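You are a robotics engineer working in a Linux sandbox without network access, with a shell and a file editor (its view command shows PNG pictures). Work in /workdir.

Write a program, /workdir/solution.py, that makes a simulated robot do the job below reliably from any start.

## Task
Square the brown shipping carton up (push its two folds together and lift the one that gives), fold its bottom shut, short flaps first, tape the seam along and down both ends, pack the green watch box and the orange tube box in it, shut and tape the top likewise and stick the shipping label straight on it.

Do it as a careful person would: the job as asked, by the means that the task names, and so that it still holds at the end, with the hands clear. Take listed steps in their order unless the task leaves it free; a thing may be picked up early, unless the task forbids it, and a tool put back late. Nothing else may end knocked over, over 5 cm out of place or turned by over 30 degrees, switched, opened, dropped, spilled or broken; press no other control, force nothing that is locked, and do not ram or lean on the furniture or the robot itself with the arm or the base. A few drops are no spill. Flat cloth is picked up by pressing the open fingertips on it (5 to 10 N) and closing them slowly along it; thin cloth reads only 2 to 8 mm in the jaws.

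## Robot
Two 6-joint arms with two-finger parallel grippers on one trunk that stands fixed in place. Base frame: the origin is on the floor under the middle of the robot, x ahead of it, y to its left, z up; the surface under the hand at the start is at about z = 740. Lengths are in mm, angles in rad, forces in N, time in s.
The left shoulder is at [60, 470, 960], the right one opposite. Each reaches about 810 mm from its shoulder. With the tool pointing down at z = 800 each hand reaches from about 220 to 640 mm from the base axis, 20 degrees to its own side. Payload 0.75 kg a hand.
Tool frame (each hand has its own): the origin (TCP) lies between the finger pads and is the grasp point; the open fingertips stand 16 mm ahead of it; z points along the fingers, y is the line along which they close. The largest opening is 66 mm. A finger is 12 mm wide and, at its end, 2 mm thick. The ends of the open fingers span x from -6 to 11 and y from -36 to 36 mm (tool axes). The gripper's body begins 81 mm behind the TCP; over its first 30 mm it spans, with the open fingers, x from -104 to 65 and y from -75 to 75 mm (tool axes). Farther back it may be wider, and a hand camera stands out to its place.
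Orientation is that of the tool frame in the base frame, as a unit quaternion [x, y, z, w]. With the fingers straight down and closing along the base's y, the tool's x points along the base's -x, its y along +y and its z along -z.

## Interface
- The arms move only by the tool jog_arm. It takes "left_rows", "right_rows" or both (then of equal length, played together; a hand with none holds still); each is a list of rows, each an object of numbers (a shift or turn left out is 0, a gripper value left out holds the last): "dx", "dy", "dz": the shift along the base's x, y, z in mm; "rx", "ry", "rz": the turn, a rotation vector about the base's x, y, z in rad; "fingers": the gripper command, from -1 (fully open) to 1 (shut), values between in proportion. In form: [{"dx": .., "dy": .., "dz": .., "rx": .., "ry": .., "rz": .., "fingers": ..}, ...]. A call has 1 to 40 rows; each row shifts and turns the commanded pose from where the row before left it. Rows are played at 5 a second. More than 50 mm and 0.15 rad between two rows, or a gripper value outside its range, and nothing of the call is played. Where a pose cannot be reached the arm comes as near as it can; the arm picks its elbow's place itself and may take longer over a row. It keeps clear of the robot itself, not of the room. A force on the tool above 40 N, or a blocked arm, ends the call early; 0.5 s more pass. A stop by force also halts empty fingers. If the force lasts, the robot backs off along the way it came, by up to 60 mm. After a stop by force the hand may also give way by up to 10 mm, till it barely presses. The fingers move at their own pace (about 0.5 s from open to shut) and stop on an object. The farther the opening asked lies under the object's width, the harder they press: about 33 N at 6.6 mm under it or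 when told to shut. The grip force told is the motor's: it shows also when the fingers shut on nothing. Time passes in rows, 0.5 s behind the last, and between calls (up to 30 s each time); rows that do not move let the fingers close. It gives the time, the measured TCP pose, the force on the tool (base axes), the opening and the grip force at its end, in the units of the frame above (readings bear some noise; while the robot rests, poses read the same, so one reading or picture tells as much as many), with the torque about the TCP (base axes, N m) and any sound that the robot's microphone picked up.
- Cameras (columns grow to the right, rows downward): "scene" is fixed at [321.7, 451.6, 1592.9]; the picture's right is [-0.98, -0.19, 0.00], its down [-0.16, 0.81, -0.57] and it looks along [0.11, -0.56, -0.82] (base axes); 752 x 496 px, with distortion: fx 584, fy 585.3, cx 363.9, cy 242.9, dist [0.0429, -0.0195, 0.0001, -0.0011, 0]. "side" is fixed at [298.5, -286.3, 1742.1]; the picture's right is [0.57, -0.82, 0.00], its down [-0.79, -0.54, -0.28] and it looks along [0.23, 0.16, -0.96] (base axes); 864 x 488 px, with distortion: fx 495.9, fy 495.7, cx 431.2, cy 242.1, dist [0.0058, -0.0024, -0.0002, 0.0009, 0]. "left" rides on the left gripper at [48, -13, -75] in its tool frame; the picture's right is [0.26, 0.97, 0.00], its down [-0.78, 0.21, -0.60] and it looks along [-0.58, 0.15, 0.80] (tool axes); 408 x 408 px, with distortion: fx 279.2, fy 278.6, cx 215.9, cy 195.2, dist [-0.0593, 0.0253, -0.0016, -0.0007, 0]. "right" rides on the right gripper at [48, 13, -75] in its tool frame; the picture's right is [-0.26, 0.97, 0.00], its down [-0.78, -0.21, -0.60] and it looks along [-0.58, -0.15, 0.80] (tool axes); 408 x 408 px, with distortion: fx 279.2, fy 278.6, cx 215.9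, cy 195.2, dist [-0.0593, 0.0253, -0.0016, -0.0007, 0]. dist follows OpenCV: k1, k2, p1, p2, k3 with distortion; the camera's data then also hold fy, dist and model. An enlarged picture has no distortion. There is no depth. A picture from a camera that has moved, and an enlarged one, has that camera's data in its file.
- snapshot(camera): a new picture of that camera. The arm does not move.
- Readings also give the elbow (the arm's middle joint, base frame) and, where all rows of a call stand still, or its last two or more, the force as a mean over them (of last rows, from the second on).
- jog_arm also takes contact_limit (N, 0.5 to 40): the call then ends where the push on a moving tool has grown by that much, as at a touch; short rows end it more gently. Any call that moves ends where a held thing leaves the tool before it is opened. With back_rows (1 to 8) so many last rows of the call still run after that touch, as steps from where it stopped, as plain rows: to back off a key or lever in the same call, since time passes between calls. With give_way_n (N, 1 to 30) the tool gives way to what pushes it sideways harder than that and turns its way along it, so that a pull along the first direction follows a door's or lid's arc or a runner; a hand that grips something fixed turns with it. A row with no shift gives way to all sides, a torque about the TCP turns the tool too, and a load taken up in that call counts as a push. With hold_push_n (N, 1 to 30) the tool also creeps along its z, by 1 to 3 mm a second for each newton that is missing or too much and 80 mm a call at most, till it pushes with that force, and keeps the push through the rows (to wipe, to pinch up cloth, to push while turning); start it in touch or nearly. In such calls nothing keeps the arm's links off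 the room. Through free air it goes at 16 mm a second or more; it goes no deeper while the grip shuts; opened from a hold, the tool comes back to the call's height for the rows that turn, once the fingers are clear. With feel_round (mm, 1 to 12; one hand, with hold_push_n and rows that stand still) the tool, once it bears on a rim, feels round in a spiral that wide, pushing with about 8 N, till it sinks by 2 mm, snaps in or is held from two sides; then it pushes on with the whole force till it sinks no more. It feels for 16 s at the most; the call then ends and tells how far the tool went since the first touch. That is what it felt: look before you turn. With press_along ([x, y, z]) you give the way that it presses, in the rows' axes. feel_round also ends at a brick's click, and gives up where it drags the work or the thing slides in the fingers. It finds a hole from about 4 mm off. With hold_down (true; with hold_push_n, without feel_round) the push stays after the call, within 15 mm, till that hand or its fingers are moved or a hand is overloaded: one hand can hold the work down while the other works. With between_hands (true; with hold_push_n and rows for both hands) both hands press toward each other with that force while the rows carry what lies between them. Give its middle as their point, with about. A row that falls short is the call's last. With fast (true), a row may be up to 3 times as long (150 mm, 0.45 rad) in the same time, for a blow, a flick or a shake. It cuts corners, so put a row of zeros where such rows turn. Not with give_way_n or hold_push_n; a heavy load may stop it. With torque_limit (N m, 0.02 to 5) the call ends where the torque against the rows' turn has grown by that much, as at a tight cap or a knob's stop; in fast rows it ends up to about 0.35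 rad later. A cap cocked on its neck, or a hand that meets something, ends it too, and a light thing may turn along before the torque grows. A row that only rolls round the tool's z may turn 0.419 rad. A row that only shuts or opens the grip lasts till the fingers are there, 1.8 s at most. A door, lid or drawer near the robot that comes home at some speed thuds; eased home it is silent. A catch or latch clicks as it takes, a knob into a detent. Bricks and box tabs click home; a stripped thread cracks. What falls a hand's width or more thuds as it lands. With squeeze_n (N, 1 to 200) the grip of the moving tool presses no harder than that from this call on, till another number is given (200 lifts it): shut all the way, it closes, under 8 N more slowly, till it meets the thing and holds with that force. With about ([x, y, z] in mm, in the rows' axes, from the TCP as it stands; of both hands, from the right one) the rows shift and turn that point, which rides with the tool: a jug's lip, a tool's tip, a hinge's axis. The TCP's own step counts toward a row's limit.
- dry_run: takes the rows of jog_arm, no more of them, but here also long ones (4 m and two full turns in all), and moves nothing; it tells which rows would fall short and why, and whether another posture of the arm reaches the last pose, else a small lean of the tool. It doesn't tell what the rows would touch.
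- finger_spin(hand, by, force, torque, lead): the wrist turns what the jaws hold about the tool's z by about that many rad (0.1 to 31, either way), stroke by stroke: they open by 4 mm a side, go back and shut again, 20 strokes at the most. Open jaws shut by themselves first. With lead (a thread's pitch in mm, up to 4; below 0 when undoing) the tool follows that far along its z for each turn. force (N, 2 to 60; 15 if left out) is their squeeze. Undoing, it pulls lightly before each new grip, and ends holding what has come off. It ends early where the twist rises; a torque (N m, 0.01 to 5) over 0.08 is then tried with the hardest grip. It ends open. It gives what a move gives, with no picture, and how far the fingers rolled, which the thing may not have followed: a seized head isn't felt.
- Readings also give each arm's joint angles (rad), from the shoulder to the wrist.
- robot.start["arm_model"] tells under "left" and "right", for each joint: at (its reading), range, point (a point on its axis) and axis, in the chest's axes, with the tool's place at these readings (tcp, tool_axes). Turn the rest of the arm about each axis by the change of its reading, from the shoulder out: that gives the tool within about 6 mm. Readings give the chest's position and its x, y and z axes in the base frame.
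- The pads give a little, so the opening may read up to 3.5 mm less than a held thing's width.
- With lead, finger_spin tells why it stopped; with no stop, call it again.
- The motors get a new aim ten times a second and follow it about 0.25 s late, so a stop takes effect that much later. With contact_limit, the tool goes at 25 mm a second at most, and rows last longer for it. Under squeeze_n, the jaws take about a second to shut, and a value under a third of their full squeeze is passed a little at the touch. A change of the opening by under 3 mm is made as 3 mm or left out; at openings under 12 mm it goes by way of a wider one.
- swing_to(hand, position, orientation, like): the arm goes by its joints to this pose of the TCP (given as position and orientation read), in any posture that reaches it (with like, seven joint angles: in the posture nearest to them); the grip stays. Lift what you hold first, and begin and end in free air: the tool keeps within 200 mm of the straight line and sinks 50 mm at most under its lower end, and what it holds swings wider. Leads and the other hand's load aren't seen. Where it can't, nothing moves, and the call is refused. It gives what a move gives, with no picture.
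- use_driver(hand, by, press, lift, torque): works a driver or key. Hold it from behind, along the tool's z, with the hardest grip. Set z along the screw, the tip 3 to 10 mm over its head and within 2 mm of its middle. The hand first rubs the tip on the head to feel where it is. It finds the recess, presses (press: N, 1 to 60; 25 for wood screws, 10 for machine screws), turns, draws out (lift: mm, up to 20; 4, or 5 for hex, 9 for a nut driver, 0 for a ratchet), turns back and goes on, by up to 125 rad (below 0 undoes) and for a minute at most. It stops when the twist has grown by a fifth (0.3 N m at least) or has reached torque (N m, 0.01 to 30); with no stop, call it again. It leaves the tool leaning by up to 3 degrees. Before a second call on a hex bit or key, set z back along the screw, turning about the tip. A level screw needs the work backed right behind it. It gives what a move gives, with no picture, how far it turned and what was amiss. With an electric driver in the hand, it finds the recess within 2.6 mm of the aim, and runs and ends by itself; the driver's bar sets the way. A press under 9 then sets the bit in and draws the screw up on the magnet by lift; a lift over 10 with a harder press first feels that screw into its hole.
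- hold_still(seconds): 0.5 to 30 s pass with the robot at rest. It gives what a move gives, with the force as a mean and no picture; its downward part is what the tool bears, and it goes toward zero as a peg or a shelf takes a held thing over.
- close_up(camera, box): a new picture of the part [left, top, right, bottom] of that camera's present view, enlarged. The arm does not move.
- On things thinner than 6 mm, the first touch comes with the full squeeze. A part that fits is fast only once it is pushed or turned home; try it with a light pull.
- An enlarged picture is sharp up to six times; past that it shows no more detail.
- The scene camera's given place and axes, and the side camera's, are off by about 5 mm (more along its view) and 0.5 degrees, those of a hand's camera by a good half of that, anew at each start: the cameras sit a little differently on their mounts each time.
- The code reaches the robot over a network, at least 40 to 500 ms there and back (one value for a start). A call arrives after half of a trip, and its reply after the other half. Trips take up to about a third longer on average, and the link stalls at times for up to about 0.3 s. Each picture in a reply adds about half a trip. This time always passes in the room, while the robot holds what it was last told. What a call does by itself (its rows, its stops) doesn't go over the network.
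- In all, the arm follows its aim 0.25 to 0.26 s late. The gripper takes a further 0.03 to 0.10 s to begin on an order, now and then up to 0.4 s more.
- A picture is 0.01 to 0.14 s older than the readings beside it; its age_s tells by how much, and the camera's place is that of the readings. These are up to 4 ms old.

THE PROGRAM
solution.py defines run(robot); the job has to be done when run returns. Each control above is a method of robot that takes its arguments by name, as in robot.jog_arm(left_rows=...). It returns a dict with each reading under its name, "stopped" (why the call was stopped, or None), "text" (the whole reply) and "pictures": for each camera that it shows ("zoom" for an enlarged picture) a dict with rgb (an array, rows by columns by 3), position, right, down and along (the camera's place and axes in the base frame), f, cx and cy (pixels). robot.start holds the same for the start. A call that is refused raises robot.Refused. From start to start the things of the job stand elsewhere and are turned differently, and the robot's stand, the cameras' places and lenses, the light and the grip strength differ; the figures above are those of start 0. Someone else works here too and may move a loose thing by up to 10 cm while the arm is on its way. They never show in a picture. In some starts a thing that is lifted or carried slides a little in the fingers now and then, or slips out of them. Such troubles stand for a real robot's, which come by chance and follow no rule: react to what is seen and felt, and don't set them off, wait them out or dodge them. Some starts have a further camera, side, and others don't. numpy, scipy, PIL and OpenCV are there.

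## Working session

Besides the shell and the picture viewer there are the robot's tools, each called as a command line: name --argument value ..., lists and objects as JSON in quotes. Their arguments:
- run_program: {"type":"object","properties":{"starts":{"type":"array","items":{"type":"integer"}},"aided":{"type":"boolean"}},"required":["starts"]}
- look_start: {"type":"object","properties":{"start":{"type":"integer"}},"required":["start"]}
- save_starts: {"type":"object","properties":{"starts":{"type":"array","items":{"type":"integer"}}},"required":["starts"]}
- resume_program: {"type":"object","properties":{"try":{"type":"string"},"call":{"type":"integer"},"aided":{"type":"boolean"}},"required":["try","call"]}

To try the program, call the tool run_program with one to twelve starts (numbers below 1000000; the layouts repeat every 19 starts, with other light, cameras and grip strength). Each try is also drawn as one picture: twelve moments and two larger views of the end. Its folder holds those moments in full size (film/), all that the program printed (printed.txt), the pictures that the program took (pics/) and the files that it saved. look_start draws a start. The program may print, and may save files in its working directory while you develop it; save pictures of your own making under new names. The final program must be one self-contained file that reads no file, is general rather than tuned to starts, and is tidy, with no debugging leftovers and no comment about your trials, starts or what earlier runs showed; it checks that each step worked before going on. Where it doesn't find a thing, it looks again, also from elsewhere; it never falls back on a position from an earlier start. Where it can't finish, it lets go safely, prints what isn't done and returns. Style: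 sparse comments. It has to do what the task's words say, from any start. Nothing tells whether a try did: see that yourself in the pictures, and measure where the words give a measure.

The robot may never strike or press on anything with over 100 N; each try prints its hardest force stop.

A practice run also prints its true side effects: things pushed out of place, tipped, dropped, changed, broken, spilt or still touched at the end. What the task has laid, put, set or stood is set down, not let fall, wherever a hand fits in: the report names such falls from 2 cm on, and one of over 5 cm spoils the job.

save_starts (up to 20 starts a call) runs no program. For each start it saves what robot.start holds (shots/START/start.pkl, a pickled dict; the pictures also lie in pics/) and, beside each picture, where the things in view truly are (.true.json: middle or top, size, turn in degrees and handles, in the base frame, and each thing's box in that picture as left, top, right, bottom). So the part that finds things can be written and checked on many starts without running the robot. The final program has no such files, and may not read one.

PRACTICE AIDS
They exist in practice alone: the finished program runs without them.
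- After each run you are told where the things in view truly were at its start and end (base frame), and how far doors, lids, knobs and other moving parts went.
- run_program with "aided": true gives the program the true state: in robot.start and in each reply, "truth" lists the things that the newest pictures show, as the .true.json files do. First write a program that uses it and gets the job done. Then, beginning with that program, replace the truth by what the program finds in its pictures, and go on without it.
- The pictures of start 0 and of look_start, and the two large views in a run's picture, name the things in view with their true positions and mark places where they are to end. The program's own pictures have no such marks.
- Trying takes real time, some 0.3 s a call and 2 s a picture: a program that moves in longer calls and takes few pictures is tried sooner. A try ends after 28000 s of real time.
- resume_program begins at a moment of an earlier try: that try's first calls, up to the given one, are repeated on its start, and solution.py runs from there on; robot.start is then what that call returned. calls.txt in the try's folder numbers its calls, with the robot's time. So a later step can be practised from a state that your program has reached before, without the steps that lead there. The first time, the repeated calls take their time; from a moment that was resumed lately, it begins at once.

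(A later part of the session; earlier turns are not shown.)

```bash
cd /workdir && cat src/60_square.py src/65_shut.py src/70_tape.py
```

```text
PINCH_AT, PINCH_DEPTH = 205.0, 40.0


class Squaring(Hands):
    def raise_flap(self):
        """The left hand holds the flat carton down while the right levers the upper long flap up."""
        rig, left, right, pose = self.rig, self.left, self.right, self.flat
        ex, ey = rot_z(pose[2])[:, :2].T
        left.tip, right.tip = vec(6, 0, 16), vec(0, -33, 16)

        def W(*P):
            return on_table(pose, vec(*P))

        def hold(pitch, turn):
            return [with_point(left.tip, W(85, -20, z), fork(rot_z(turn) @ ex, pitch)) for z in (60, 10)]

        def lever(pitch):
            return [with_point(right.tip, W(228, y, z), chisel(ey, pitch)) for y, z in ((-138, 60), (-138, 4.5), (-50, 75))]

        _, held, q = self.choose(left, hold, [(p, t) for t in (0.2, 0.4, 0) for p in (46, 52)], self.around(left, ('flat', 'arm')), opening=66, skip=FINGERS)
        self.travel(left, q, OPEN)
        _, way, q = self.choose(right, lever, [(48,), (52,)], self.around(right, ('flat', 'table')), opening=66, skip=FINGERS)
        self.travel(right, q, OPEN)
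        R = way[0][1]
        rig.move({left: [(held[1][0] + 10 * Z, None)], right: [way[1]]})
        rig.settle(left, right)
        rig.move({left: [held[1]], right: [with_point(right.tip, W(228, -137, 4.5), R)]}, loads={left: -22 * Z})
        rig.move({right: [with_point(right.tip, W(228, -123, 4.5), R)]}, step=5)
        for a in (6, 14, 24, 36, 48, 60, 72, 84, 90):
            c, s = math.cos(rad(a)), math.sin(rad(a))
            edge, n = W(228, -53 - FLAP * c, 8.7 + FLAP * s), ey * s + Z * c
            push = min(9, max(right.more(n) @ n, min(1, a / 22) * 6)) * n
            steady = left.more([X, Y], 10) - (push - right.load) * (0.5, 0.5, 0)
            rig.move({right: [with_point(right.tip, edge + R[:, 2] * (8 + a / 12), R)], left: [(None, None)]}, loads={right: push, left: steady}, step=6)
        rig.move({right: [with_point(right.tip, W(228, y, z), R) for y, z in ((-90, 58), (-130, 75))], left: [(None, None)]},
                 loads={right: 0 * Z, left: -15 * Z}, step=12)
        rig.move({left: [(left.pose[0] + 4 * Z, None), held[0], (held[0][0] + 70 * Z - 70 * ex, None)]}, loads={left: 0 * Z})

    def pinch_flap(self):
        rig, right = self.rig, self.right
        pose, angle = self.see_raised_flap()
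        self.spring = angle
        right.tip = np.zeros(3)
        c, s = math.cos(rad(angle)), math.sin(rad(angle))
        before, at = (on_table(pose, vec(PINCH_AT, -53 - r * c, 10.5 + r * s)) for r in (101, PINCH_DEPTH))

        def carry(flip):
            R = chisel(rot_z(pose[2])[:, 1], max(42, angle), flip)
            return [(before, R), (at, R), (at + 70 * Z, R)] + self.righting(flip)

        (self.flip,), _, q = self.choose(right, carry, [(1,), (-1,)], self.around(right, ('flat', 'table', 'arm')), -5, opening=40, skip=FINGERS)
        self.travel(right, q, -0.2)
        rig.settle(right)
        rig.go(right, at, step=10)
        rig.go(right, grip=SHUT, rest=4)
        if right.opening < 1:
            raise Trouble('the flap was missed')

    def standing(self):
        x, y, yaw = self.place
        return Carton(vec(x, y, TABLE + FLAP + HEIGHT), rot_z(yaw), 0, (0, 0, 0, -self.spring))

    def righting(self, flip):
        """The hand's poses from holding the carton aloft, its walls hanging, to holding it upright over its place."""
        self.flip = flip
        p0, p1 = vec(370, -110, 1050), self.pinch_pose(self.standing(), self.spring)[0] * (1, 1, 0) + 1050 * Z
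        return [(p0 + t * (p1 - p0) + math.sin(math.pi * t) * vec(-35, -35, 35), rot_z(t * (self.place[2] - math.pi / 2)) @ rot_y(t * rad(168 - 2 * self.spring)) @ chisel(X, self.spring, flip))
                for t in np.linspace(0, 1, 6)]

    def pinched(self, pose, angle, skew):
        """The carton as it hangs from its right long flap, bent outward by angle."""
        model = Carton(np.zeros(3), np.eye(3), skew, (0, 0, 0, -angle))
        p, R = self.pinch_pose(model, angle)
        turn = pose[1] @ R.T
        return model.but(p=pose[0] - turn @ p, R=turn)

    def pinch_pose(self, carton, angle):
        P, normal = carton.on_flap(RIGHT, -angle, PINCH_DEPTH, SHORT + LONG / 2 - PINCH_AT, CARD / 2)
        return P, frame(carton.on_flap(RIGHT, -angle, 0, 0, 0)[0] - carton.on_flap(RIGHT, -angle, 1, 0, 0)[0], self.flip * normal)

    def open_walls(self):
        """The carton hangs from its flap; the left hand pushes the short wall round and past square."""
        rig, left, right = self.rig, self.left, self.right
        self.things.pop('flat', None)
        aloft = self.righting(self.flip)[0]
        rig.move({right: [(right.goal[0] + 70 * Z, None), aloft]}, step=20)
        rig.settle(right)
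        hanging = self.pinched(right.pose, self.spring - 14, 0)
        ex, ey, ez = hanging.R.T
        fold = hanging.at(LONG / 2, -SHORT / 2, -14)
        self.carton = self.pinched(right.pose, self.spring - 14, 60)
        left.tip = TIP
        bend = 152

        def at(angle, off=0.0, turn=0.0, flip=1):
            c, s = math.cos(rad(angle)), math.sin(rad(angle))
            normal = s * ex - c * ey
            return with_point(TIP, fold + 105 * (c * ex + s * ey) + (7 + off) * normal, fork(rot_z(turn) @ -Y, 58 - 0.44 * angle, flip)), normal

        def push(turn, flip):
            return [at(20, 50, turn, flip)[0]] + [at(a, 0, turn, flip)[0] for a in (20, 55, 90, bend)]

        option, _, q = self.choose(left, push, [(t, f) for f in (1, -1) for t in (0, 0.25, -0.2)], self.around(left, ('carton',)), opening=0)
        self.travel(left, q, SHUT)
        angles = np.linspace(20, bend, 10)
        rig.move({left: [at(a, 0, *option)[0] for a in angles]}, loads={left: [-at(a)[1] * (0.5 + a / 55) for a in angles]}, step=12, rest=2)
        self.note('bent')
        rig.move({left: [at(a, 0, *option)[0] for a in (130, 110, 90)] + [at(85, 50, *option)[0]]}, loads={left: 0 * Z}, step=15)
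        self.note('released')
        self.carton = self.pinched(right.pose, self.spring - 14, 0)
        self.park(left)

    def stand_up(self):
        rig, right = self.rig, self.right
        self.carton, standing = None, self.standing()
        p, R = self.pinch_pose(standing, self.spring + 12)
        rig.move({right: self.righting(self.flip)[1:]}, turn=0.12)
        rig.settle(right)
        self.note('upright')
        rig.move({right: [(p + 45 * Z, R)]})
        rig.move({right: [(p + 15 * Z, R), self.pinch_pose(standing, self.spring)]}, loads={right: [0 * Z, -5 * Z]}, step=8, turn=0.05, rest=2)
        self.note('down')
        rig.move({right: [(right.pose[0], None)]}, loads={right: 0 * Z}, rest=1)
        rig.go(right, grip=-0.2, rest=3)
        rig.shift(right, -75 * right.goal[1][:, 2], step=20)
        self.carton = standing

    def shift_carton(self, place):
        """Takes the standing carton by its right long flap and slides it to place."""
        rig, right, box = self.rig, self.right, self.carton
        right.tip = np.zeros(3)
        goal = box.but(p=vec(*place[:2], box.p[2]), R=rot_z(place[2]))

        def slide(x, flip):
            def pose(carton, r):
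                P, normal = carton.on_flap(RIGHT, box.upper[RIGHT], r, x, CARD / 2)
                return P, frame(carton.on_flap(RIGHT, box.upper[RIGHT], r - 1, x, CARD / 2)[0] - P, flip * normal)
            return [pose(box, 108), pose(box, 48), pose(goal, 48), pose(goal, 108)]

        _, way, q = self.choose(right, slide, [(x, f) for x in (0, -30, 30) for f in (1, -1)], self.around(right, ('carton',)), opening=40)
        self.travel(right, q, -0.2)
        rig.move({right: way[1:2]}, step=15)
        rig.go(right, grip=SHUT, rest=4)
        rig.move({right: [(way[2][0] + 2 * Z, way[2][1])]}, step=10, turn=0.07)
        rig.settle(right, within=2)
        rig.go(right, grip=-0.2, rest=3)
        rig.move({right: way[3:]}, step=20)
        self.carton = goal


class Shutting(Hands):
    def crease(self, bend, sides):
        """Bends flaps in or out; sides: arm -> side. The back of a finger bears on the flap's edge, so the push is nearly upright."""
        rig, box = self.rig, self.carton
        sense, slope, beyond, ways = np.sign(bend), 15, 24, {}
        angles = np.r_[np.linspace(0, sense * min(abs(bend), 90 - slope), 7), np.linspace(90, bend, 4) if bend > 90 else []]
        for arm, side in sides.items():
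            _, along, out, _ = box.hinge(side)

            def fold(lean, flip, aside):
                way, R0 = [], rot(rad(lean) * pointing(sense * out, slope - 90)) @ chisel(sense * out, WEDGE + slope, flip)
                R1 = rot(rad(0.7 * lean) * out) @ chisel(out, 90, flip)
                ahead = R0 @ vec(0, flip * math.sin(rad(WEDGE)), math.cos(rad(WEDGE))) * beyond
                for a in sense * np.maximum(sense * angles, sense * box.upper[side]):
                    past = max(0, a - 90 + slope)
                    edge = box.on_flap(side, a, FLAP, aside, CARD * (sense > 0))[0]
                    way.append(with_point(vec(0, -2 * flip, 16), edge + rot(-rad(past) * along) @ ahead, rot(past / 50 * unrot(R1 @ R0.T)) @ R0))
                return [(way[0][0] + 20 * Z, R0)] + way

            sign = -1 if side == NEAR else 1
            options = [(sign * l, f, sign * y) for l in (0, 15, 30, -15) for y in (0, -12, 12, -24) for f in (1, -1)]
            others = np.delete(box.panels(), [side, 4 + side], 0)
            _, ways[arm], q = self.choose(arm, fold, options, self.around(arm, ('carton',), [others]), -4, opening=0)
            arm.tip = TIP
            self.travel(arm, q, SHUT)
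        rig.settle(*sides)
        rig.move({arm: way[1:2] for arm, way in ways.items()}, step=7)
        for i, a in enumerate(angles):
            rig.move({arm: [way[1 + i]] for arm, way in ways.items()}, loads=dict.fromkeys(sides, -np.interp(abs(a), (22, 50), (22, 4)) * Z), step=5, rest=2 * (i == 0))
            self.note('fold %d' % a)
        rig.move({arm: way[-2:-5:-1] for arm, way in ways.items()}, loads=dict.fromkeys(sides, 0 * Z), step=12)
        for arm, side in sides.items():
            self.leave(arm, 30 * Z, 70 * Z)
            box.upper[side] = 0.55 * (bend - 11 * sense)
        self.note('creased')

    def nip(self, side):
        """Squeezes a folded short flap against its wall."""
        rig, right, box = self.rig, self.right, self.carton
        hinge, along, out, _ = box.hinge(side)

        def straddle(lean, flip, aside):
            R = rot(rad(lean) * out) @ frame(-Z, flip * out)
            return [with_point(TIP, hinge + aside * along + x * out + z * Z, R) for x, z in ((-22, 55), (-24, -34), (-3, -34))]

        sign = 1 if side == FAR else -1
        options = [(sign * l, f, sign * y) for l in (18, 26, 10, 0) for y in (0, -12, 12) for f in (1, -1)]
        others = np.delete(box.panels(), [side, 4 + side], 0)
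        option, way, q = self.choose(right, straddle, options, self.around(right, ('carton',), [others]), -4, opening=[60, 60, 14])
        self.travel(right, q, 1 - 60 / 33)
        rig.settle(right)
        rig.move({right: way[1:2]}, loads={right: -3 * Z}, step=10)
        self.note('astride')
        for t in (0.33, 0.66, 1):
            rig.move({right: [(way[1][0] + t * (way[2][0] - way[1][0]), None)]}, {right: 1 - (60 - 48 * t) / 33}, step=4, squeeze_n=14, rest=2)
            self.note('nip %.1f' % t)
        rig.move({right: way[1:2]}, {right: 1 - 60 / 33}, {right: 0 * Z}, step=8, squeeze_n=200)
        rig.move({right: way[:1]}, step=15)
        box.upper[side] = 92
        self.note('nipped')

    def fold_long_flaps(self):
        """The hands push the long flaps against each other, so that the carton stays put."""
        rig, left, right, box = self.rig, self.left, self.right, self.carton
        sides, r = {left: LEFT, right: RIGHT}, 54
        start = box.upper[[LEFT, RIGHT]]
        even = max(45, start.max())
        bends = np.linspace(0, even - start.min(), 9)
        angles = np.vstack([np.minimum(start + bends[:, None], even), np.linspace((even, even), (90, 90), 5)[1:]]).T
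        ways, loads = {}, {}
        for (arm, side), turning in zip(sides.items(), angles):
            sign = 1 if arm is left else -1

            def push(heading, flip):
                return [with_point(TIP, box.on_flap(side, a, r, 8 if arm is left else 22, CARD + off)[0],
                                   chisel(box.heading(-sign * (90 - heading)), np.clip(a + 48, 8, 35 if arm is left else 42), flip))
                        for a, off in [(turning[0], 22)] + [(a, 1) for a in turning]]

            option, ways[arm], q = self.choose(arm, push, [(h, f) for h in ((12, 25) if arm is left else (0, -12, 12)) for f in (1, -1)],
                                               self.around(arm, ('carton', 'arm')), opening=0)
            loads[arm] = [-box.on_flap(side, a, 0)[1] * min(260, 20 + 7 * (a - turning[0])) / r for a in turning]
            arm.tip = TIP
            self.travel(arm, q, SHUT)
            if arm is left:
                self.palm = option
        rig.settle(left, right)
        for i in range(len(angles[0])):
            rig.move({arm: [way[1 + i]] for arm, way in ways.items()}, loads={arm: f[i] for arm, f in loads.items()}, step=8)
            self.note('fold %d %d' % tuple(angles[:, i]))
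        rig.move({left: [(None, None)], right: [(None, None)]}, loads={left: -6 * Z, right: -10 * Z}, rest=2)
        box.upper[[LEFT, RIGHT]] = 90
        self.note('folded')
        self.see_carton()
        if self.carton.upper.min() < 75:
            raise Trouble('the flaps are not shut')

    def hold_seam(self):
        """The back of the left finger slides across the seam and holds both flaps."""
        rig, left, right, box = self.rig, self.left, self.right, self.carton
        heading, flip = self.palm

        def palm(y, pitch, up):
            return with_point(TIP, box.at(-8, y, CARD + 2 + up), chisel(box.heading(heading - 90), pitch, flip))

        rig.move({left: [palm(15, 31, 4), palm(-22, 31, 4), palm(-22, 35, 0)]}, loads={left: [-5 * Z, -5 * Z, -14 * Z]}, step=6, rest=2)
        self.note('palm')
        self.leave(right, 20 * Z, 60 * Z - 60 * box.R[:, 1])
        self.note('seam held')


GUN_GRIP, GUN_HOLD = vec(-52, -18, -8), fork(X, 54)  # the handle's end bears on the gripper, so the gun cannot swing


def gun_pose(roller, G):
    return roller + G @ (GUN_GRIP - ROLLER), G @ GUN_HOLD


class Taping(Hands):
    def rolling(self, x, z, a, tilt, off=0.0):
        """The hand's pose with the roller on the carton at x, z, where its surface faces a degrees up from ahead."""
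        box = self.carton
        return gun_pose(box.at(x, 0, z) + (ROLLER_RADIUS + off) * self.facing(a), box.R @ rot_y(rad(tilt)) @ rot(X * math.pi / 2))

    def facing(self, a):
        return self.carton.R @ vec(math.cos(rad(a)), 0, math.sin(rad(a)))

    def wrist_crossing(self):
        """Where on the seam, and at what tilt of the gun, the wrist can pass through straight without rolling."""
        tried = []
        for x in range(-100, 101, 5):
            for tilt in range(32, 66, 3):
                before, after = (self.right.solve(*self.rolling(x, CARD, 90, tilt + s * 8), vec(0.8, 0.3, 1.5, 1, s, 1.5))[0] for s in (1, -1))
                if before[4] > 0.1 and after[4] < -0.1:
                    tried.append((abs(before[3] - after[3]) + abs(before[4] + after[4]), x, tilt, after))
        if not tried:
            raise Trouble('the seam lies badly for the tape gun')
        return min(tried, key=lambda t: t[0])

    def take_gun(self):
        rig, right = self.rig, self.right
        centre, G = self.see_gun()
        way = [gun_pose(centre + G @ ROLLER + up * Z, G) for up in (130, 40, 0, 30, 200)]
        q, room = right.posture(way)
        self.travel(right, q, OPEN)
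        rig.move({right: way[1:2]})
        rig.settle(right)
        rig.move({right: way[2:3]}, step=10)
        rig.settle(right)
        rig.go(right, grip=SHUT, rest=4)
        if not 17 < right.opening < 27:
            raise Trouble('the tape gun was missed')
        right.held = placed(GUN, -GUN_HOLD.T @ GUN_GRIP, GUN_HOLD.T)
        right.weight = 4.0, GUN_HOLD.T @ (vec(10, 0, 0) - GUN_GRIP)
        right.tip = GUN_HOLD.T @ (ROLLER - GUN_GRIP)
        del self.things['gun']
        rig.move({right: way[3:4]}, step=10)
        rig.sweep(right, [right.solve(*way[4])[0]])
        self.note('gun')

    def lay_tape(self):
        rig, left, right, box = self.rig, self.left, self.right, self.carton
        end, leg = LONG / 2 + CARD, 52
        cost, cross, tilt, beyond = self.wrist_crossing()
        print('cross', cost, cross, tilt, beyond)

        def load(a):
            return -self.facing(a) * (7 + 3 * math.sin(rad(a))) + 2 * self.facing(a + 90)

        def roll(*steps, **options):
            for s in steps:
                rig.move({right: [self.rolling(*s, -4)]}, loads={right: load(s[2])}, step=6, turn=0.05, **options)
                self.note('%d %d %d %d' % s)

        self.travel(right, right.solve(*self.rolling(end, -leg, 0, 80, 25), vec(0.8, 0.3, 1.5, 1, 1, 1.5))[0])
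        rig.settle(right)
        rig.move({left: [(None, None)]}, loads={left: box.R @ vec(3, 0, -22)})
        self.note('ready')
        roll((end, -leg, 0, 80), rest=3)
        roll((end, -25, 0, 80), (end, CARD, 0, 78))
        roll(*[(end, CARD, a, 78 - a / 15) for a in (30, 60, 90)])
        first = max(70, cross)
        roll((first, CARD, 90, np.interp(first, (cross, end), (tilt + 8, 72))))
        p = left.goal[0]
        rig.move({left: [(p, None), (p + 15 * Z, None), (p + box.R @ vec(20, 64, 15), None), (p + box.R @ vec(20, 64, 0), None), (None, None)]},
                 loads={left: [0 * Z, 0 * Z, 0 * Z, 0 * Z, box.R @ vec(0, 0, -18)]}, step=8, rest=2)
        self.note('aside')
        roll((cross, CARD, 90, tilt + 8))
        rig.swing(right, right.solve(*self.rolling(cross, CARD, 90, tilt - 8, -4), beyond)[0])
        self.note('after')
        roll(*[(x, CARD, 90, 28) for x in np.linspace(cross, -end, 5)[1:]])
        self.note('along')
        roll(*[(-end, CARD, a, 28) for a in (120, 150, 180)])
        self.note('round')
        roll((-end, -25, 180, 28), (-end, -leg, 180, 28))
        self.note('near leg')
        self.leave(right, -25 * box.R[:, 0], -30 * box.R[:, 0] + 100 * Z)
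        self.note('taped')

    def put_gun_back(self):
        rig, left, right = self.rig, self.left, self.right
        centre, G = self.gun
        way = [gun_pose(centre + G @ ROLLER + up * Z, G) for up in (200, 25, 0, 130)]
        self.travel(right, right.posture(way)[0])
        rig.move({right: way[1:2]}, step=20)
        rig.settle(right, within=3)
        right.weight = 0.0, right.weight[1]
        rig.move({right: way[2:3]}, step=5, rest=2)
        self.note('gun down')
        rig.go(right, grip=OPEN, rest=4)
        right.held = solids()
        rig.move({right: way[3:]}, step=20)
        self.things['gun'] = placed(GUN, centre, G)
        self.leave(left, 30 * Z, 70 * Z + 40 * Y)
```

```bash
cd /workdir && cat src/75_pack.py src/30_flat.py
```

```text
class Packing(Hands):
    def quarter_roll(self, middle, R0, first, sense):
        """Both hands press their open fingertips on the long walls and roll the carton onto its next face."""
        rig, left, right = self.rig, self.left, self.right
        half = vec(LONG / 2 + CARD, SHORT / 2 + CARD, (HEIGHT + FLAP + CARD) / 2)
        goal, turn = vec(*self.place[:2], 0), wrap(self.place[2] - math.atan2(R0[1, 0], R0[0, 0]))
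        steps = [(0, 0, 32), (0, 0, 1)] + [(t, 18, 1) for t in np.linspace(0, 1, 7)] + [(1, 0, 1), (1, 0, 32)]

        def roll(side):
            way = []
            for t, up, off in steps:
                angle = (t + (not first)) * math.pi / 2
                R = rot_z(t * turn) @ R0 @ rot_y(sense * angle)
                centre = (middle + t * (goal - middle)) * (1, 1, 0) + (TABLE + abs(R[2]) @ half + up) * Z
                a = rad(8) * math.cos(angle)
                hand = frame(R @ vec(0, -side * math.cos(a), -math.sin(a)), R[:, 0] * (side if first else -side))
                way.append(with_point(TIP, centre + R @ vec(-35 * sense, side * (half[1] + off), 45 if first else -24), hand))
            return way

        ways = {left: roll(1), right: roll(-1)}
        for arm, way in ways.items():
            arm.tip = TIP
            self.travel(arm, self.choose(arm, lambda: way, [()], self.around(arm, ('carton', 'bulk', 'arm')), opening=66)[2], OPEN)
        rig.settle(left, right)

        def part(i, j, squeeze, **options):
            rig.move({arm: way[i:j] for arm, way in ways.items()}, loads={left: -squeeze * R0[:, 1], right: squeeze * R0[:, 1]}, **options)

        part(1, 2, 0, step=8)
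        part(1, 2, 10, rest=3)
        self.note('squeezed')
        part(2, -2, 10, step=12)
        self.note('over')
        part(-2, -1, 10, step=5, rest=2)
        self.note('down')
        part(-2, -1, 0, rest=3)
        part(-1, None, 0, step=10)
        self.things['bulk'] = block(goal + (TABLE + 108) * Z, rot_z(self.place[2]), (186, 157, 217))

    def turn_over(self):
        box, (x, y, yaw) = self.carton, self.place
        self.quarter_roll(box.p, box.R, True, 1)
        self.carton = None
        self.quarter_roll(vec(x, y, 0), rot_z(yaw), False, 1)
        del self.things['bulk']
        self.carton = Carton(vec(x, y, TABLE + HEIGHT + 2), rot_z(yaw), 0, (0, 0, 0, 0), (90, 90, 90, 90))
        self.note('turned')

    def plan_packing(self, name, floor, spots):
        """The arm and its grip, and where the carton is to stand while it takes the thing and while it sets it down."""
        box, size, plans = self.carton, GOODS[name], []
        cartons = [box] + [box.but(p=vec(x, y, box.p[2]), R=rot_z(yaw)) for x, y, yaw in self.free_places()]
        for arm, side in ((self.left, 1), (self.right, -1)):
            for tilt, along in [(t, a) for t in (18, 12, 24, 6) for a in (-12, 0)]:
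                grip = with_point(TIP, vec(along, 0, size[2] / 2 - 15), fork(-X, 90 - tilt))
                takes = [min(10, self.taking(arm, name, grip, carton)[0]) for carton in cartons]
                if max(takes) < 2:
                    continue
                puts = [self.putting(arm, name, grip, carton, floor, spots(side))[0] for carton in cartons]
                plans += [(min(take, put) - 3 * (i > 0) - 3 * (i != j) - 0.1 * (i + j), min(take, put), arm, grip, cartons[i], cartons[j], side)
                          for i, take in enumerate(takes) for j, put in enumerate(puts) if i == j or (arm is self.left and j > 0)]
                if max(plan[0] for plan in plans) > 8:
                    break
        best = max(plans, key=lambda plan: plan[0], default=(0, -1))
        if best[1] < 0:
            raise Trouble('no hand can put the %s box into the carton' % name)
        print('pack', name, best[:2], best[2].name, best[3][0], best[3][1][:, 2], best[4].p, best[5].p)
        return best[2:]

    def taking(self, arm, name, grip, carton):
        centre, B = self.goods[name]
        things = self.around(arm, (name, 'arm', 'carton'), [carton.panels()])
        ways = [[(centre + turned @ grip[0] + up * Z, turned @ grip[1]) for up in (75, 0)] for turned in (B, B @ rot_z(math.pi))]
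        return max(((*self.rate(arm, way, things, 66), way) for way in ways), key=lambda t: t[0])

    def putting(self, arm, name, grip, carton, floor, spots):
        size, held, tried = GOODS[name], arm.held, []
        arm.held = placed(block(np.zeros(3), np.eye(3), size), -grip[1].T @ grip[0], grip[1].T)
        for x, y, yaw in spots:
            centre, B = carton.at(x, y, 0) * (1, 1, 0) + (floor + size[2] / 2) * Z, carton.R @ rot_z(rad(yaw))
            way = [(centre + B @ grip[0] + up * Z, B @ grip[1]) for up in (945 - floor, 60, 0)]
            tried.append((*self.rate(arm, way, carton.panels()[:8], size[1] + 6, enough=10), way, (centre, B), arm.held))
        arm.held = held
        return max(tried, key=lambda t: t[0])

    def pack(self, name, floor, spots):
        rig, size = self.rig, GOODS[name]
        self.see_box(name)
        arm, grip, aside, under, side = self.plan_packing(name, floor, spots)
        self.bring_carton(aside)
        arm.tip = np.zeros(3)
        _, q, take = self.taking(arm, name, grip, self.carton)
        self.travel(arm, q, OPEN)
        rig.settle(arm)
        rig.move({arm: take[1:]}, step=12)
        rig.settle(arm)
        rig.go(arm, grip=SHUT, rest=7, squeeze_n=10)
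        self.note('gripped')
        if abs(arm.opening - size[1] + 1.5) > 4:
            raise Trouble('the %s box was missed' % name)
        self.hold(arm, self.things.pop(name))
        rig.move({arm: take[:1]}, step=15, rest=3)
        self.note('lifted')
        if under is not aside:
            self.travel(arm, arm.solve(vec(340, 260, 980), arm.goal[1])[0])
            self.bring_carton(under)
        _, q, put, spot, arm.held = self.putting(arm, name, grip, self.carton, floor, spots(side))
        self.travel(arm, q)
        rig.settle(arm)
        rig.move({arm: put[1:2]}, step=15)
        rig.settle(arm)
        rig.move({arm: [(put[2][0] + 12 * Z, None)]}, step=10)
        self.note('low')
        rig.move({arm: [(put[2][0] - 3 * Z, None)]}, step=3, rest=2)
        self.note('set')
        rig.go(arm, grip=1 - (size[1] + 8) / 33, rest=3, squeeze_n=200)
        arm.held = solids()
        rig.move({arm: put[1::-1]}, step=15)
        self.note('packed')
        self.park(arm)
        return spot

    def bring_carton(self, goal, within=8):
        place = *goal.p[:2], math.atan2(goal.R[1, 0], goal.R[0, 0])
        for _ in range(2):
            if max(norm(self.carton.at(x, 0, 0) - goal.at(x, 0, 0)) for x in (-60, 60)) < within:
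                break
            self.shift_carton(place)
            self.park(self.right)
            self.see_carton()
            within *= 2

    def free_places(self):
        """Places for the carton, from as near to the left arm as the things allow towards the right."""
        things, places = np.concatenate([s for name, s in self.things.items() if name != 'table']), []
        for x in (max(self.edge + 115, 370), max(self.edge + 80, 305)):
            ys = [y for y in range(-50, -330, -5) if gaps(block(vec(x, y, TABLE + 50), np.eye(3), (217, 157, 90)), things)[0] > 12]
            places += [(x, y, 0.0) for y in (ys[:1] if places else ys[::9][:4])]
        return places

    def pack_both(self):
        """One on the other in the middle, where the short flaps pass them."""
        self.park(self.right)
        self.park(self.left)
        centre, _ = self.pack('green', TABLE + 5, lambda side: [(x, y * side, yaw * side) for yaw in (90, 105) for y in (-17, -8) for x in (0, -6)])
        x, y, _ = (centre - self.carton.p) @ self.carton.R
        self.see_carton()
        self.pack('orange', centre[2] + GOODS['green'][2] / 2, lambda side: [(np.clip(x, -3, 3), np.clip(y, -8, 8), 90 * side)])
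        self.see_carton()
        self.bring_carton(self.carton.but(p=vec(*self.place[:2], self.carton.p[2]), R=rot_z(self.place[2])), 15)


def warmth(cam, blur=0.7):
    rgb = cam.rgb.astype(np.float32)
    return cv2.GaussianBlur(rgb[..., 0] - rgb[..., 2], (0, 0), blur)


def sample(image, uv, order=1):
    return map_coordinates(image, [uv[..., 1], uv[..., 0]], order=order)


def flat_outline():
    """Points on the flat carton's edges and their inward normals. x runs from the low fold to the raised one."""
    edges = [((0, -49), (0, 49), (1, 0)), ((SPAN, -53), (SPAN, 53), (-1, 0))]
    for s in (1, -1):
        edges += [((3, 129 * s), (147, 129 * s), (0, -s)), ((153, 129 * s), (357, 129 * s), (0, -s)),
                  ((3, 56 * s), (3, 125 * s), (1, 0)), ((357, 56 * s), (357, 129 * s), (-1, 0)),
                  ((147, 56 * s), (147, 125 * s), (-1, 0)), ((153, 56 * s), (153, 125 * s), (1, 0))]
    rows = []
    for a, b, n in edges:
        for x, y in np.linspace(a, b, int(math.dist(a, b) / 7) + 2)[1:-1]:
            rows.append([x, y, CARD if x < SHORT and abs(y) > 128 else min(12.2, 7 + x * 5.2 / SHORT), *n, 0])
    return np.array(rows)[:, :3], np.array(rows)[:, 3:]


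def on_table(pose, P):
    return vec(pose[0], pose[1], TABLE) + P @ rot_z(pose[2]).T


def find_steps(cam, image, free, P, inward, along, reach, least=12):
    """Where the picture steps up across each model edge point: pixels, normals, and which were found."""
    u = cam.project(P)
    t = cam.project(P + along) - u
    t /= np.linalg.norm(t, axis=1, keepdims=True) + 1e-9
    n = np.c_[-t[:, 1], t[:, 0]]
    n *= np.sign(((cam.project(P + inward) - u) * n).sum(1))[:, None]
    s = np.arange(-reach - 1, reach + 1.1, 0.5)
    line = u[:, None] + s[:, None] * n[:, None]
    f = sum(sample(image, line + k * t[:, None]) for k in (-1, 0, 1)) / 3
    ok = sample(free, line, 0) > 0
    g = (f[:, 4:] - f[:, :-4]) * (ok[:, 4:] & ok[:, :-4])
    i, r = np.clip(g.argmax(1), 1, g.shape[1] - 2), np.arange(len(u))
    a, b, c = g[r, i - 1], g[r, i], g[r, i + 1]
    d = s[2:-2][i] + 0.5 * np.clip(0.5 * (a - c) / np.minimum(a - 2 * b + c, -1e-6), -1, 1)
    return u + d[:, None] * n, n, (b > least) & (a > 0) & (c > 0) & ok[:, len(s) // 2]


def free_view(rig, cam, margin=5):
    own = [arm for arm in rig.arms.values() if norm(arm.pose[0] - cam.pos) < 120]
    free = ~paint(cam, np.concatenate([arm_solids(arm)[:FINGERS if arm in own else None] for arm in rig.arms.values()]), margin)
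    free[:2] = free[-2:] = free[:, :2] = free[:, -2:] = False
    return free.astype(np.uint8)


def match_flat(cam, free, pose, wide):
    """Fits the flat carton's outline in one picture, up to wide pixels from where it is expected."""
    E, N = flat_outline()
    P, N = on_table(pose, E), N @ rot_z(pose[2]).T
    image, soft = warmth(cam), warmth(cam, 1.5)
    u, inner, outer = cam.project(P), cam.project(P + 3 * N), cam.project(P - 3 * N)
    middle = cam.K[:2, 2]
    shifts = corners(*[np.arange(-wide, wide + 1, 3)] * 2, (0,))[:, None, :2]
    best = -1, None
    for a in np.radians(np.arange(-8, 9, 2)) * min(1, wide / 30):
        def turned(uv):
            return (uv - middle) @ rot_z(a)[:2, :2].T + middle + shifts
        A, B = turned(inner), turned(outer)
        score = (np.clip(sample(soft, A, 0) - sample(soft, B, 0), -10, 30) * sample(free, A, 0) * sample(free, B, 0)).sum(1)
        if score.max() > best[0]:
            best = score.max(), turned(u)[score.argmax()]

    def moved(x):
        return cam.at(cam.pos + x[:3], rot(x[3:] / 300) @ cam.R)

    if best[1] is None or cam.inside(u).sum() < 30:
        return None
    seen = cam.inside(u)
    x = least_squares(lambda x: np.r_[(moved(x).project(P[seen]) - best[1][seen]).ravel(), 2 * x[:3]], np.zeros(6)).x
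    for reach in (8, 6, 4, 3, 2):
        q, n, good = find_steps(moved(x), image, free, P, N, np.cross(N, Z), reach)
        if good.sum() < 40:
            return None
        x = least_squares(lambda x: np.r_[((moved(x).project(P[good]) - q[good]) * n[good]).sum(1), 0.02 * x],
                          x, loss='cauchy', f_scale=0.6).x
    good &= abs(((moved(x).project(P) - q) * n).sum(1)) < 1.2
    if good.sum() < max(40, 0.55 * (sample(free, moved(x).project(P), 0) > 0).sum()):
        return None
    return E[good], q[good], n[good]


def hand_clear(arm, q, floor=TABLE + 125, far=650):
    p, R = arm.place(q)
    P = p + hand_solids(arm.name, 66)[:, :8].reshape(-1, 3) @ R.T
    return P[:, 2].min() > floor and P[:, 0].min() > 175 and (P[:, 0] - 0.5 * (P[:, 2] - floor)).max() < far


def way_clear(arm, q0, q1, **limits):
    return all(hand_clear(arm, q0 + (q1 - q0) * t, **limits) for t in np.linspace(0, 1, 14)[1:])


ERR_SPREAD = np.r_[[rad(3.5)] * 6, [5.0] * 3, [rad(0.4)] * 2, [2.0] * 3, [rad(0.3)] * 3]


def choose_views(arm, target, count, rng):
    """Postures whose camera looks at target and which together tell most about the arm's errors."""
    views = []
    for _ in range(4000):
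        along = rot_z(rng.uniform(-math.pi, math.pi)) @ rot_y(rng.uniform(0, 0.85)) @ -Z
        C = frame(along, rng.normal(size=3))
        R = C @ arm.mount[1].T
        p = target - rng.uniform(290, 380) * (along - 0.12 * C[:, 1]) - R @ arm.mount[0]
        q, room = arm.solve(p, R, vec(0.8, 0.3, 1.2, 0, 1.2, 0))
        if room > 0.02 and q[4] > 0.4 and abs(q[3]) < 1.5 and hand_clear(arm, q, TABLE + 145, 630):
            p0, R0 = arm.camera(q)
            moves = [arm.camera(q, arm.err + 0.01 * d) for d in np.diag(ERR_SPREAD)]
            J = np.array([np.r_[p1 - p0, 300 * unrot(R1 @ R0.T)] for p1, R1 in moves]).T / 0.01
            views.append((q, J.T @ J))
            if len(views) > 120:
                break
    chosen, known = [], np.eye(17)
    while views and len(chosen) < count:
        q, gain = views.pop(int(np.argmax([np.linalg.slogdet(known + g)[1] for _, g in views])))
        chosen.append(q)
        known = known + gain
    return chosen


def adjust(rig, pose, sights, pull=0.0):
    """Fits the arms' and cameras' errors and the carton's pose to all edge points; gives the misfit of each picture."""
    names = list(rig.fixed)
    spread = np.r_[ERR_SPREAD, ERR_SPREAD, np.tile([4, 4, 4, rad(0.4), rad(0.4), rad(0.4)], len(names)), 100, 100, 1]
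    if pull:
        spread[-3:] = pull, pull, pull / 100

    def misfits(x):
        x, out = x * spread, []
        for name, cam, (E, q, n) in sights:
            if name in HANDS:
                k = 17 * HANDS.index(name)
                cam = cam.at(*rig.arms[name].camera(cam.q, x[k:k + 17]))
            else:
                k = 34 + 6 * names.index(name)
                cam = rig.corrected(name, cam, x[k:k + 6])
            out.append(((cam.project(on_table(pose + x[-3:], E)) - q) * n).sum(1))
        return out

    x = np.r_[rig.left.err, rig.right.err, np.ravel([rig.fixed_err[n] for n in names]), 0, 0, 0] / spread
    for loss in ('linear', 'soft_l1'):
        x = least_squares(lambda x: np.r_[np.concatenate(misfits(x)), x * 1.0], x, loss=loss, f_scale=1.0, max_nfev=12).x
    out, x = misfits(x), x * spread
    rig.left.err, rig.right.err = x[:17], x[17:34]
    rig.fixed_err = dict(zip(names, x[34:-3].reshape(-1, 6)))
    return pose + x[-3:], [float(np.sqrt(np.mean(e ** 2))) for e in out]
```

```bash
cd /workdir && cat dev/xjob.py dev/exp.py dev/mk.sh dev/lg dev/sim.py
```

```text
class Counting:
    def __init__(self, robot, n=0):
        self.robot, self.n, self.start, self.Refused = robot, n, robot.start, robot.Refused

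    def __getattr__(self, name):
        f = getattr(self.robot, name)
        def call(**k):
            self.n += 1
            return f(**k)
        return call


def tblock(t, grow=0):
    return block(vec(*t['centre']), rot_z(rad(t['yaw'])), vec(*t['size']) + grow)


class Truthful:
    def note(self, tag=''):
        c = self.true_carton(False)
        loc = (lambda a: (a.point - c.p) @ c.R) if c else (lambda a: a.point)
        print('%-10s t=%.0f' % (tag, self.rig.last['time_s']), *[v for a in (self.left, self.right) if not c or norm(loc(a)) < 330 for v in (a.name[0].upper(), np.round(loc(a)).astype(int), np.round(a.force).astype(int))], 'op %.1f' % self.right.opening,
              *((np.round(c.p).astype(int), 'yaw %.0f tilt %.0f skew %.0f' % (np.degrees(np.arctan2(c.R[1, 0], c.R[0, 0])), np.degrees(np.arccos(c.R[2, 2])), c.skew), np.round(np.nan_to_num(c.upper, nan=999)).astype(int), np.round(np.nan_to_num(c.lower, nan=999)).astype(int)) if c else (angs(), [TR['carton'].get(k) for k in ('centre', 'yaw', 'tilt')])))
        if tag in ('gripped', 'lifted', 'low', 'set', 'packed') and c:
            print('      ', *[v for n in ('green watch box', 'orange tube box') if n in TR for v in (n[:5], np.round((vec(*TR[n]['centre']) - c.p) @ c.R), TR[n]['yaw'], TR[n]['tilt'])], 'op', self.left.opening, self.rig.last['left_grip_force'])
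        if tag in getattr(self, 'shots', ()):
            self.rig.look('scene')
        if tag in getattr(self, 'zooms', ()):
            for n in self.rig.fixed: self.rig.zoom(n, self.carton.p, 190)
        if self.right.weight[0] and 'handles' in TR.get('red tape gun', {}) and c:
            p, R = self.right.pose; G = R @ GUN_HOLD.T; t = TR['red tape gun']; c0 = vec(*t['centre'])
            turn = np.cross(unit(G @ vec(-93.4, -17, 0)), unit(vec(*t['handles'][0]) - c0)); roller = c0 + rot(turn) @ G @ ROLLER
            print('      roller', np.round((roller - c.p) @ c.R).astype(int), 'off in gun', np.round((roller - p - G @ (ROLLER - GUN_GRIP)) @ G).astype(int), 'turn', np.round(np.degrees(turn @ G), 1), 'T', np.round(self.rig.last['right_torque'], 1))

    def chosen(self, arm, way_for, best):
        print('  choose', arm.name, way_for.__name__, 'room %.1f' % best[0], tuple(getattr(o, '__name__', o) for o in best[1]), best[3])
        if best[0] < 8:
            things, how = self.asked; q = best[3]; T = things(*best[1]) if callable(things) else things
            for i, pose in enumerate(best[2]):
                q, room = arm.solve(*pose, q); parts = arm_solids(arm, q, np.broadcast_to(how.get('opening'), len(best[2]))[i]); k = how.get('skip', 0)
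                g = gaps(parts[k:], T); h = gaps(parts[:-2], TRUNK) - 10; j = gaps(T, parts[k:]).argmin()
                if min(g.min(), h.min(), 150 * room, 150 * (abs(q[4]) - 0.25)) < best[0] + 4 or room < 0:
                    print('     pose', i, pose[0], 'q', q, 'room %.2f' % room, 'part', g.argmin() + k, 'gap %.1f' % g.min(), 'to', T[j, :8].mean(0), 'trunk', h.argmin(), '%.1f' % h.min())

    def choose(self, arm, way_for, options, things, least=2, **how):
        self.asked = things, how
        return super().choose(arm, way_for, options, things, least, **how)

    def true_carton(self, look=True):
        if look:
            self.rig.look('scene')
        if SIM: return self.carton
        t = lambda n, k: vec(*TR['carton ' + n][k])
        try:
            f, b = vec(*TR['carton']['centre']), t('back wall', 'centre')
            down = unit(t('left wall', 'axis')); ex = unit(t('left wall', 'pivot') - t('back wall', 'pivot'))
        except KeyError:
            return None
        a = lambda n: TR.get('carton ' + n + ' flap', {}).get('now', np.nan)
        bottom, top = ([a(w + ' ' + e) for w in ('left', 'front', 'right', 'back')] for e in ('bottom', 'top'))
        if abs(down[2]) < 0.7: return None
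        R = frame(down, np.cross(down, ex)); skew = 90 - ang('left wall')
        if down[2] < 0:
            R = R * (-1, 1, -1); skew = -skew
            bottom, top = [[v[2], v[1], v[0], v[3]] for v in (top, bottom)]
        return Carton((f + b) / 2 + 53 * R[:, 2], R, skew, bottom, top)

    def see_things(self):
        for n in self.rig.fixed: self.rig.look(n)
        TR.setdefault('red tape gun', dict(centre=[495, -510, 769], yaw=10, size=[307, 125, 58]))
        self.things = {'table': solids(corners((285, 1100), (-900, 900), (300, TABLE))), 'leaflet': solids(corners((760, 960), (-370, 30), (740, 1010))),
                       'feeder': block(vec(630, 140, 777), np.eye(3), (122, 122, 78)), 'board': tblock(TR['order board']),
                       'green': tblock(TR['green watch box']), 'orange': tblock(TR['orange tube box'])}
        self.see_gun()
        self.flat = true_flat()
        self.place = 405, -85, 0.0

    def see_gun(self):
        g = TR['red tape gun']; self.gun = vec(*g['centre']), rot_z(rad(g['yaw']))
        self.things['gun'] = placed(GUN, *self.gun)
        return self.gun

    def see_box(self, name):
        t = TR[{'green': 'green watch box', 'orange': 'orange tube box'}[name]]
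        self.edge = 285; self.goods = getattr(self, 'goods', {}); self.goods[name] = vec(*t['centre']), rot_z(rad(t['yaw']))

    def see_raised_flap(self):
        self.rig.look('scene')
        return true_flat(), (44 if SIM else -ang('back bottom flap'))

    def see_carton(self):
        c = self.true_carton()
        if c is None: raise Trouble('carton fell')
        c.upper = np.where(np.isnan(c.upper), self.carton.upper, c.upper); c.lower = np.where(np.isnan(c.lower), self.carton.lower, c.lower)
        self.carton = c.but(R=rot_z(math.atan2(c.R[1, 0], c.R[0, 0])))
        self.note('seen')

    def drag0(self):
        rig, Rr = self.rig, self.right
        W = lambda *p: on_table(self.flat, vec(*p)); Rr.tip = TIP
        RD = fork(rot_z(self.flat[2])[:, 1], 90); pd = lambda *p: with_point(TIP, W(*p), RD)
        self.travel(Rr, Rr.solve(*pd(170, 0, 120), QNEAR)[0], OPEN)
        rig.move({Rr: [pd(170, 0, 20)]}); rig.settle(Rr)
        rig.move({Rr: [pd(170, 0, 12)]}, loads={Rr: -8 * Z})
        rig.move({Rr: [pd(160, 42, 12)]}, step=8)
        p, R = Rr.pose; rig.move({Rr: [(p + 5 * Z, R)]}, loads={Rr: 0 * Z}, step=2); rig.move({Rr: [pd(200, 0, 150)]})
        self.flat = true_flat() + (vec(36, 8, 0) if SIM else 0)


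SIM = False


def xrun(robot, cls, stages, state=None, calib=None):
    """Runs the stages, with a checkpoint after each."""
    robot = Counting(robot)
    job = cls(robot); rig = job.rig
    rig.heard(robot.start)
    done = []
    if calib:
        d = pickle.loads(calib)
        for h, a in rig.arms.items():
            a.err, a.mount = d['err'][h], d['mount'][h]
        rig.fixed_err = d['fixed_err']
    if state:
        d = pickle.loads(zlib.decompress(state))
        robot.n, done = d['n'], d['done']
        for k, v in d['TR'].items(): TR.setdefault(k, v)
        for h, a in rig.arms.items():
            a.__dict__.update(d['arms'][h]); a.read(robot.start) if not SIM else None
        rig.fixed_err = d['fixed_err']; rig.fixed = {}
        for n, c in d['fixed'].items():
            cam = Camera.__new__(Camera); cam.__dict__.update(c); cam.rgb = np.zeros(c['shape'], np.uint8); rig.fixed[n] = cam
        for k, v in d['job'].items():
            setattr(job, k, Carton(**v[1]) if isinstance(v, tuple) and len(v) == 2 and isinstance(v[0], str) and v[0] == 'Carton' else v)
        if SIM:
            for a in rig.arms.values(): robot.robot.sync(a)
    for i, name in enumerate(stages):
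        if i < len(done): continue
        print('==', i, name, 't=%.0f' % rig.last['time_s'], 'calls', robot.n)
        try:
            eval('job.' + name + ('' if name.endswith(')') else '()'))
        except Trouble as e:
            print('TROUBLE', e); job.note('trouble')
            if SIM: raise
            return job
        done.append(name)
        plain = {k: ('Carton', v.__dict__) if isinstance(v, Carton) else v for k, v in job.__dict__.items() if k not in ('rig', 'left', 'right', 'shots', 'asked')}
        d = dict(n=robot.n, done=done, TR=TR, arms={h: a.__dict__ for h, a in rig.arms.items()}, fixed_err=rig.fixed_err, job=plain,
                 fixed={n: dict(c.__dict__, rgb=None, shape=c.rgb.shape) for n, c in rig.fixed.items()})
        open('ck%02d.pkl' % i, 'wb').write(zlib.compress(pickle.dumps(d)))
    return job
class Job(Truthful, Squaring, Shutting, Taping, Packing):
    shots = ('set', 'folded', 'taped')
    zooms = ()


def run(robot):
    xrun(robot, Job, ['see_things', 'drag0', 'raise_flap', 'pinch_flap', 'open_walls', 'stand_up', 'see_carton', 'shift_carton(job.place)', 'see_carton', 'crease(125, {job.right: FAR})', 'see_carton', 'nip(FAR)', 'see_carton', 'crease(125, {job.right: NEAR})', 'see_carton', 'nip(NEAR)', 'see_carton',
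    'crease(55, {job.right: LEFT})', 'see_carton', 'fold_long_flaps', 'hold_seam', 'take_gun', 'see_carton', 'lay_tape',
    'put_gun_back', 'see_carton', '__setattr__("place", (395, -55, 0.0)) or job.turn_over()', 'see_carton', 'crease(-80, {job.left: LEFT, job.right: RIGHT})', 'see_carton',
    'pack_both', 'crease(125, {job.right: FAR})', 'see_carton', 'nip(FAR)', 'see_carton', 'crease(125, {job.right: NEAR})', 'see_carton', 'nip(NEAR)', 'see_carton',
    'fold_long_flaps', 'hold_seam', 'take_gun', 'see_carton', 'lay_tape', 'put_gun_back'], STATE, CALIB)
#!/bin/bash
# mk.sh [start with stored calibration | -] [run stage]   (embeds the checkpoint after that stage)
cd /workdir; cat src/[0-8]*.py dev/xlib.py dev/xjob.py > solution.py
python3 - "$@" >> solution.py <<'P'
import sys,glob,pickle,zlib
a=sys.argv[1:]
print('CALIB =', repr(open('/workdir/v/calib%s.pkl'%a[0],'rb').read()) if a and a[0]!='-' else None)
if len(a)>2:
    d=sorted(glob.glob('/workdir/runs/%s*'%a[1]))[-1]; b=open(d+'/ck%02d.pkl'%int(a[2]),'rb').read()
    print('STATE =',repr(b)); s=pickle.loads(zlib.decompress(b)); sys.stderr.write('resume %s call %d after %s\n'%(d.split('/')[-1],s['n'],s['done'][-1]))
else: print('STATE = None')
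P
cat dev/exp.py >> solution.py; python3 -m py_compile solution.py
#!/bin/bash
d=$(ls -d /workdir/runs/${1}* | tail -1); cat $d/log.txt; tail -12 $d/printed.txt
# kinematic stub: runs solution.py's run() without physics
import sys,pickle,json,glob,numpy as np
from scipy.spatial.transform import Rotation
src=open('/workdir/solution.py').read(); G={'__name__':'sol'}
import os; os.chdir('/tmp'); exec(compile(src,'solution.py','exec'),G)
s=int(sys.argv[1]) if len(sys.argv)>1 else 0
class Robot:
    class Refused(Exception): pass
    def __init__(self):
        self.start=pickle.load(open('/workdir/shots/%d/start.pkl'%s,'rb')); T={}
        for f in glob.glob('/workdir/shots/%d/pics/*.true.json'%s):
            for t in json.load(open(f))['things']: T[t['name']]=t
        self.start['truth']=list(T.values()); self.r=dict(self.start); self.r['stopped']=None; self.r['text']=''
    def jog_arm(self,**k):
        rig=G['RIG']
        for h,a in rig.arms.items():
            if h+'_rows' in k:
                q=a.goal_q; p,R=a.chain(q)[:2]
                self.r[h+'_position']=p; self.r[h+'_orientation']=Rotation.from_matrix(R).as_quat(); self.r[h+'_joint angles']=np.insert(q,2,0)
                n=len(k[h+'_rows'])
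                f=k[h+'_rows'][-1].get('fingers')
                if f is not None and k.get('squeeze_n')==10: G['NB']=G.get('NB',0)+1; self.r[h+'_opening']=54 if G['NB']%2 else 37
                elif f is not None: self.r[h+'_opening']=max(21.8 if h=='right' and p[1]<-380 and p[2]<800 else 2.2,33*(1-f))
        self.r['time_s']+=0.2*n+0.7
        return dict(self.r)
    def swing_to(self,hand,position,orientation,like):
        self.r[hand+'_position']=position; self.r[hand+'_orientation']=orientation; self.r[hand+'_joint angles']=like; return dict(self.r)
    def sync(self,a):
        h=a.name; q=a.goal_q; p,R=a.chain(q)[:2]
        self.r[h+'_position']=p; self.r[h+'_orientation']=Rotation.from_matrix(R).as_quat(); self.r[h+'_joint angles']=np.insert(q,2,0); self.r[h+'_opening']=a.opening
    def snapshot(self,camera): return dict(pictures=self.start['pictures'],text='')
    def hold_still(self,seconds): return dict(self.r)
    def close_up(self,camera,box): return dict(pictures={'zoom':self.start['pictures'][camera]},text='')
R0=G['Rig'].__init__
def init(self,robot): R0(self,robot); G['RIG']=self
G['Rig'].__init__=init
G['SIM']=True
try: G['run'](Robot())
except G['Trouble'] as e: pass
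finally: print('\n'.join(G['_log']))
```

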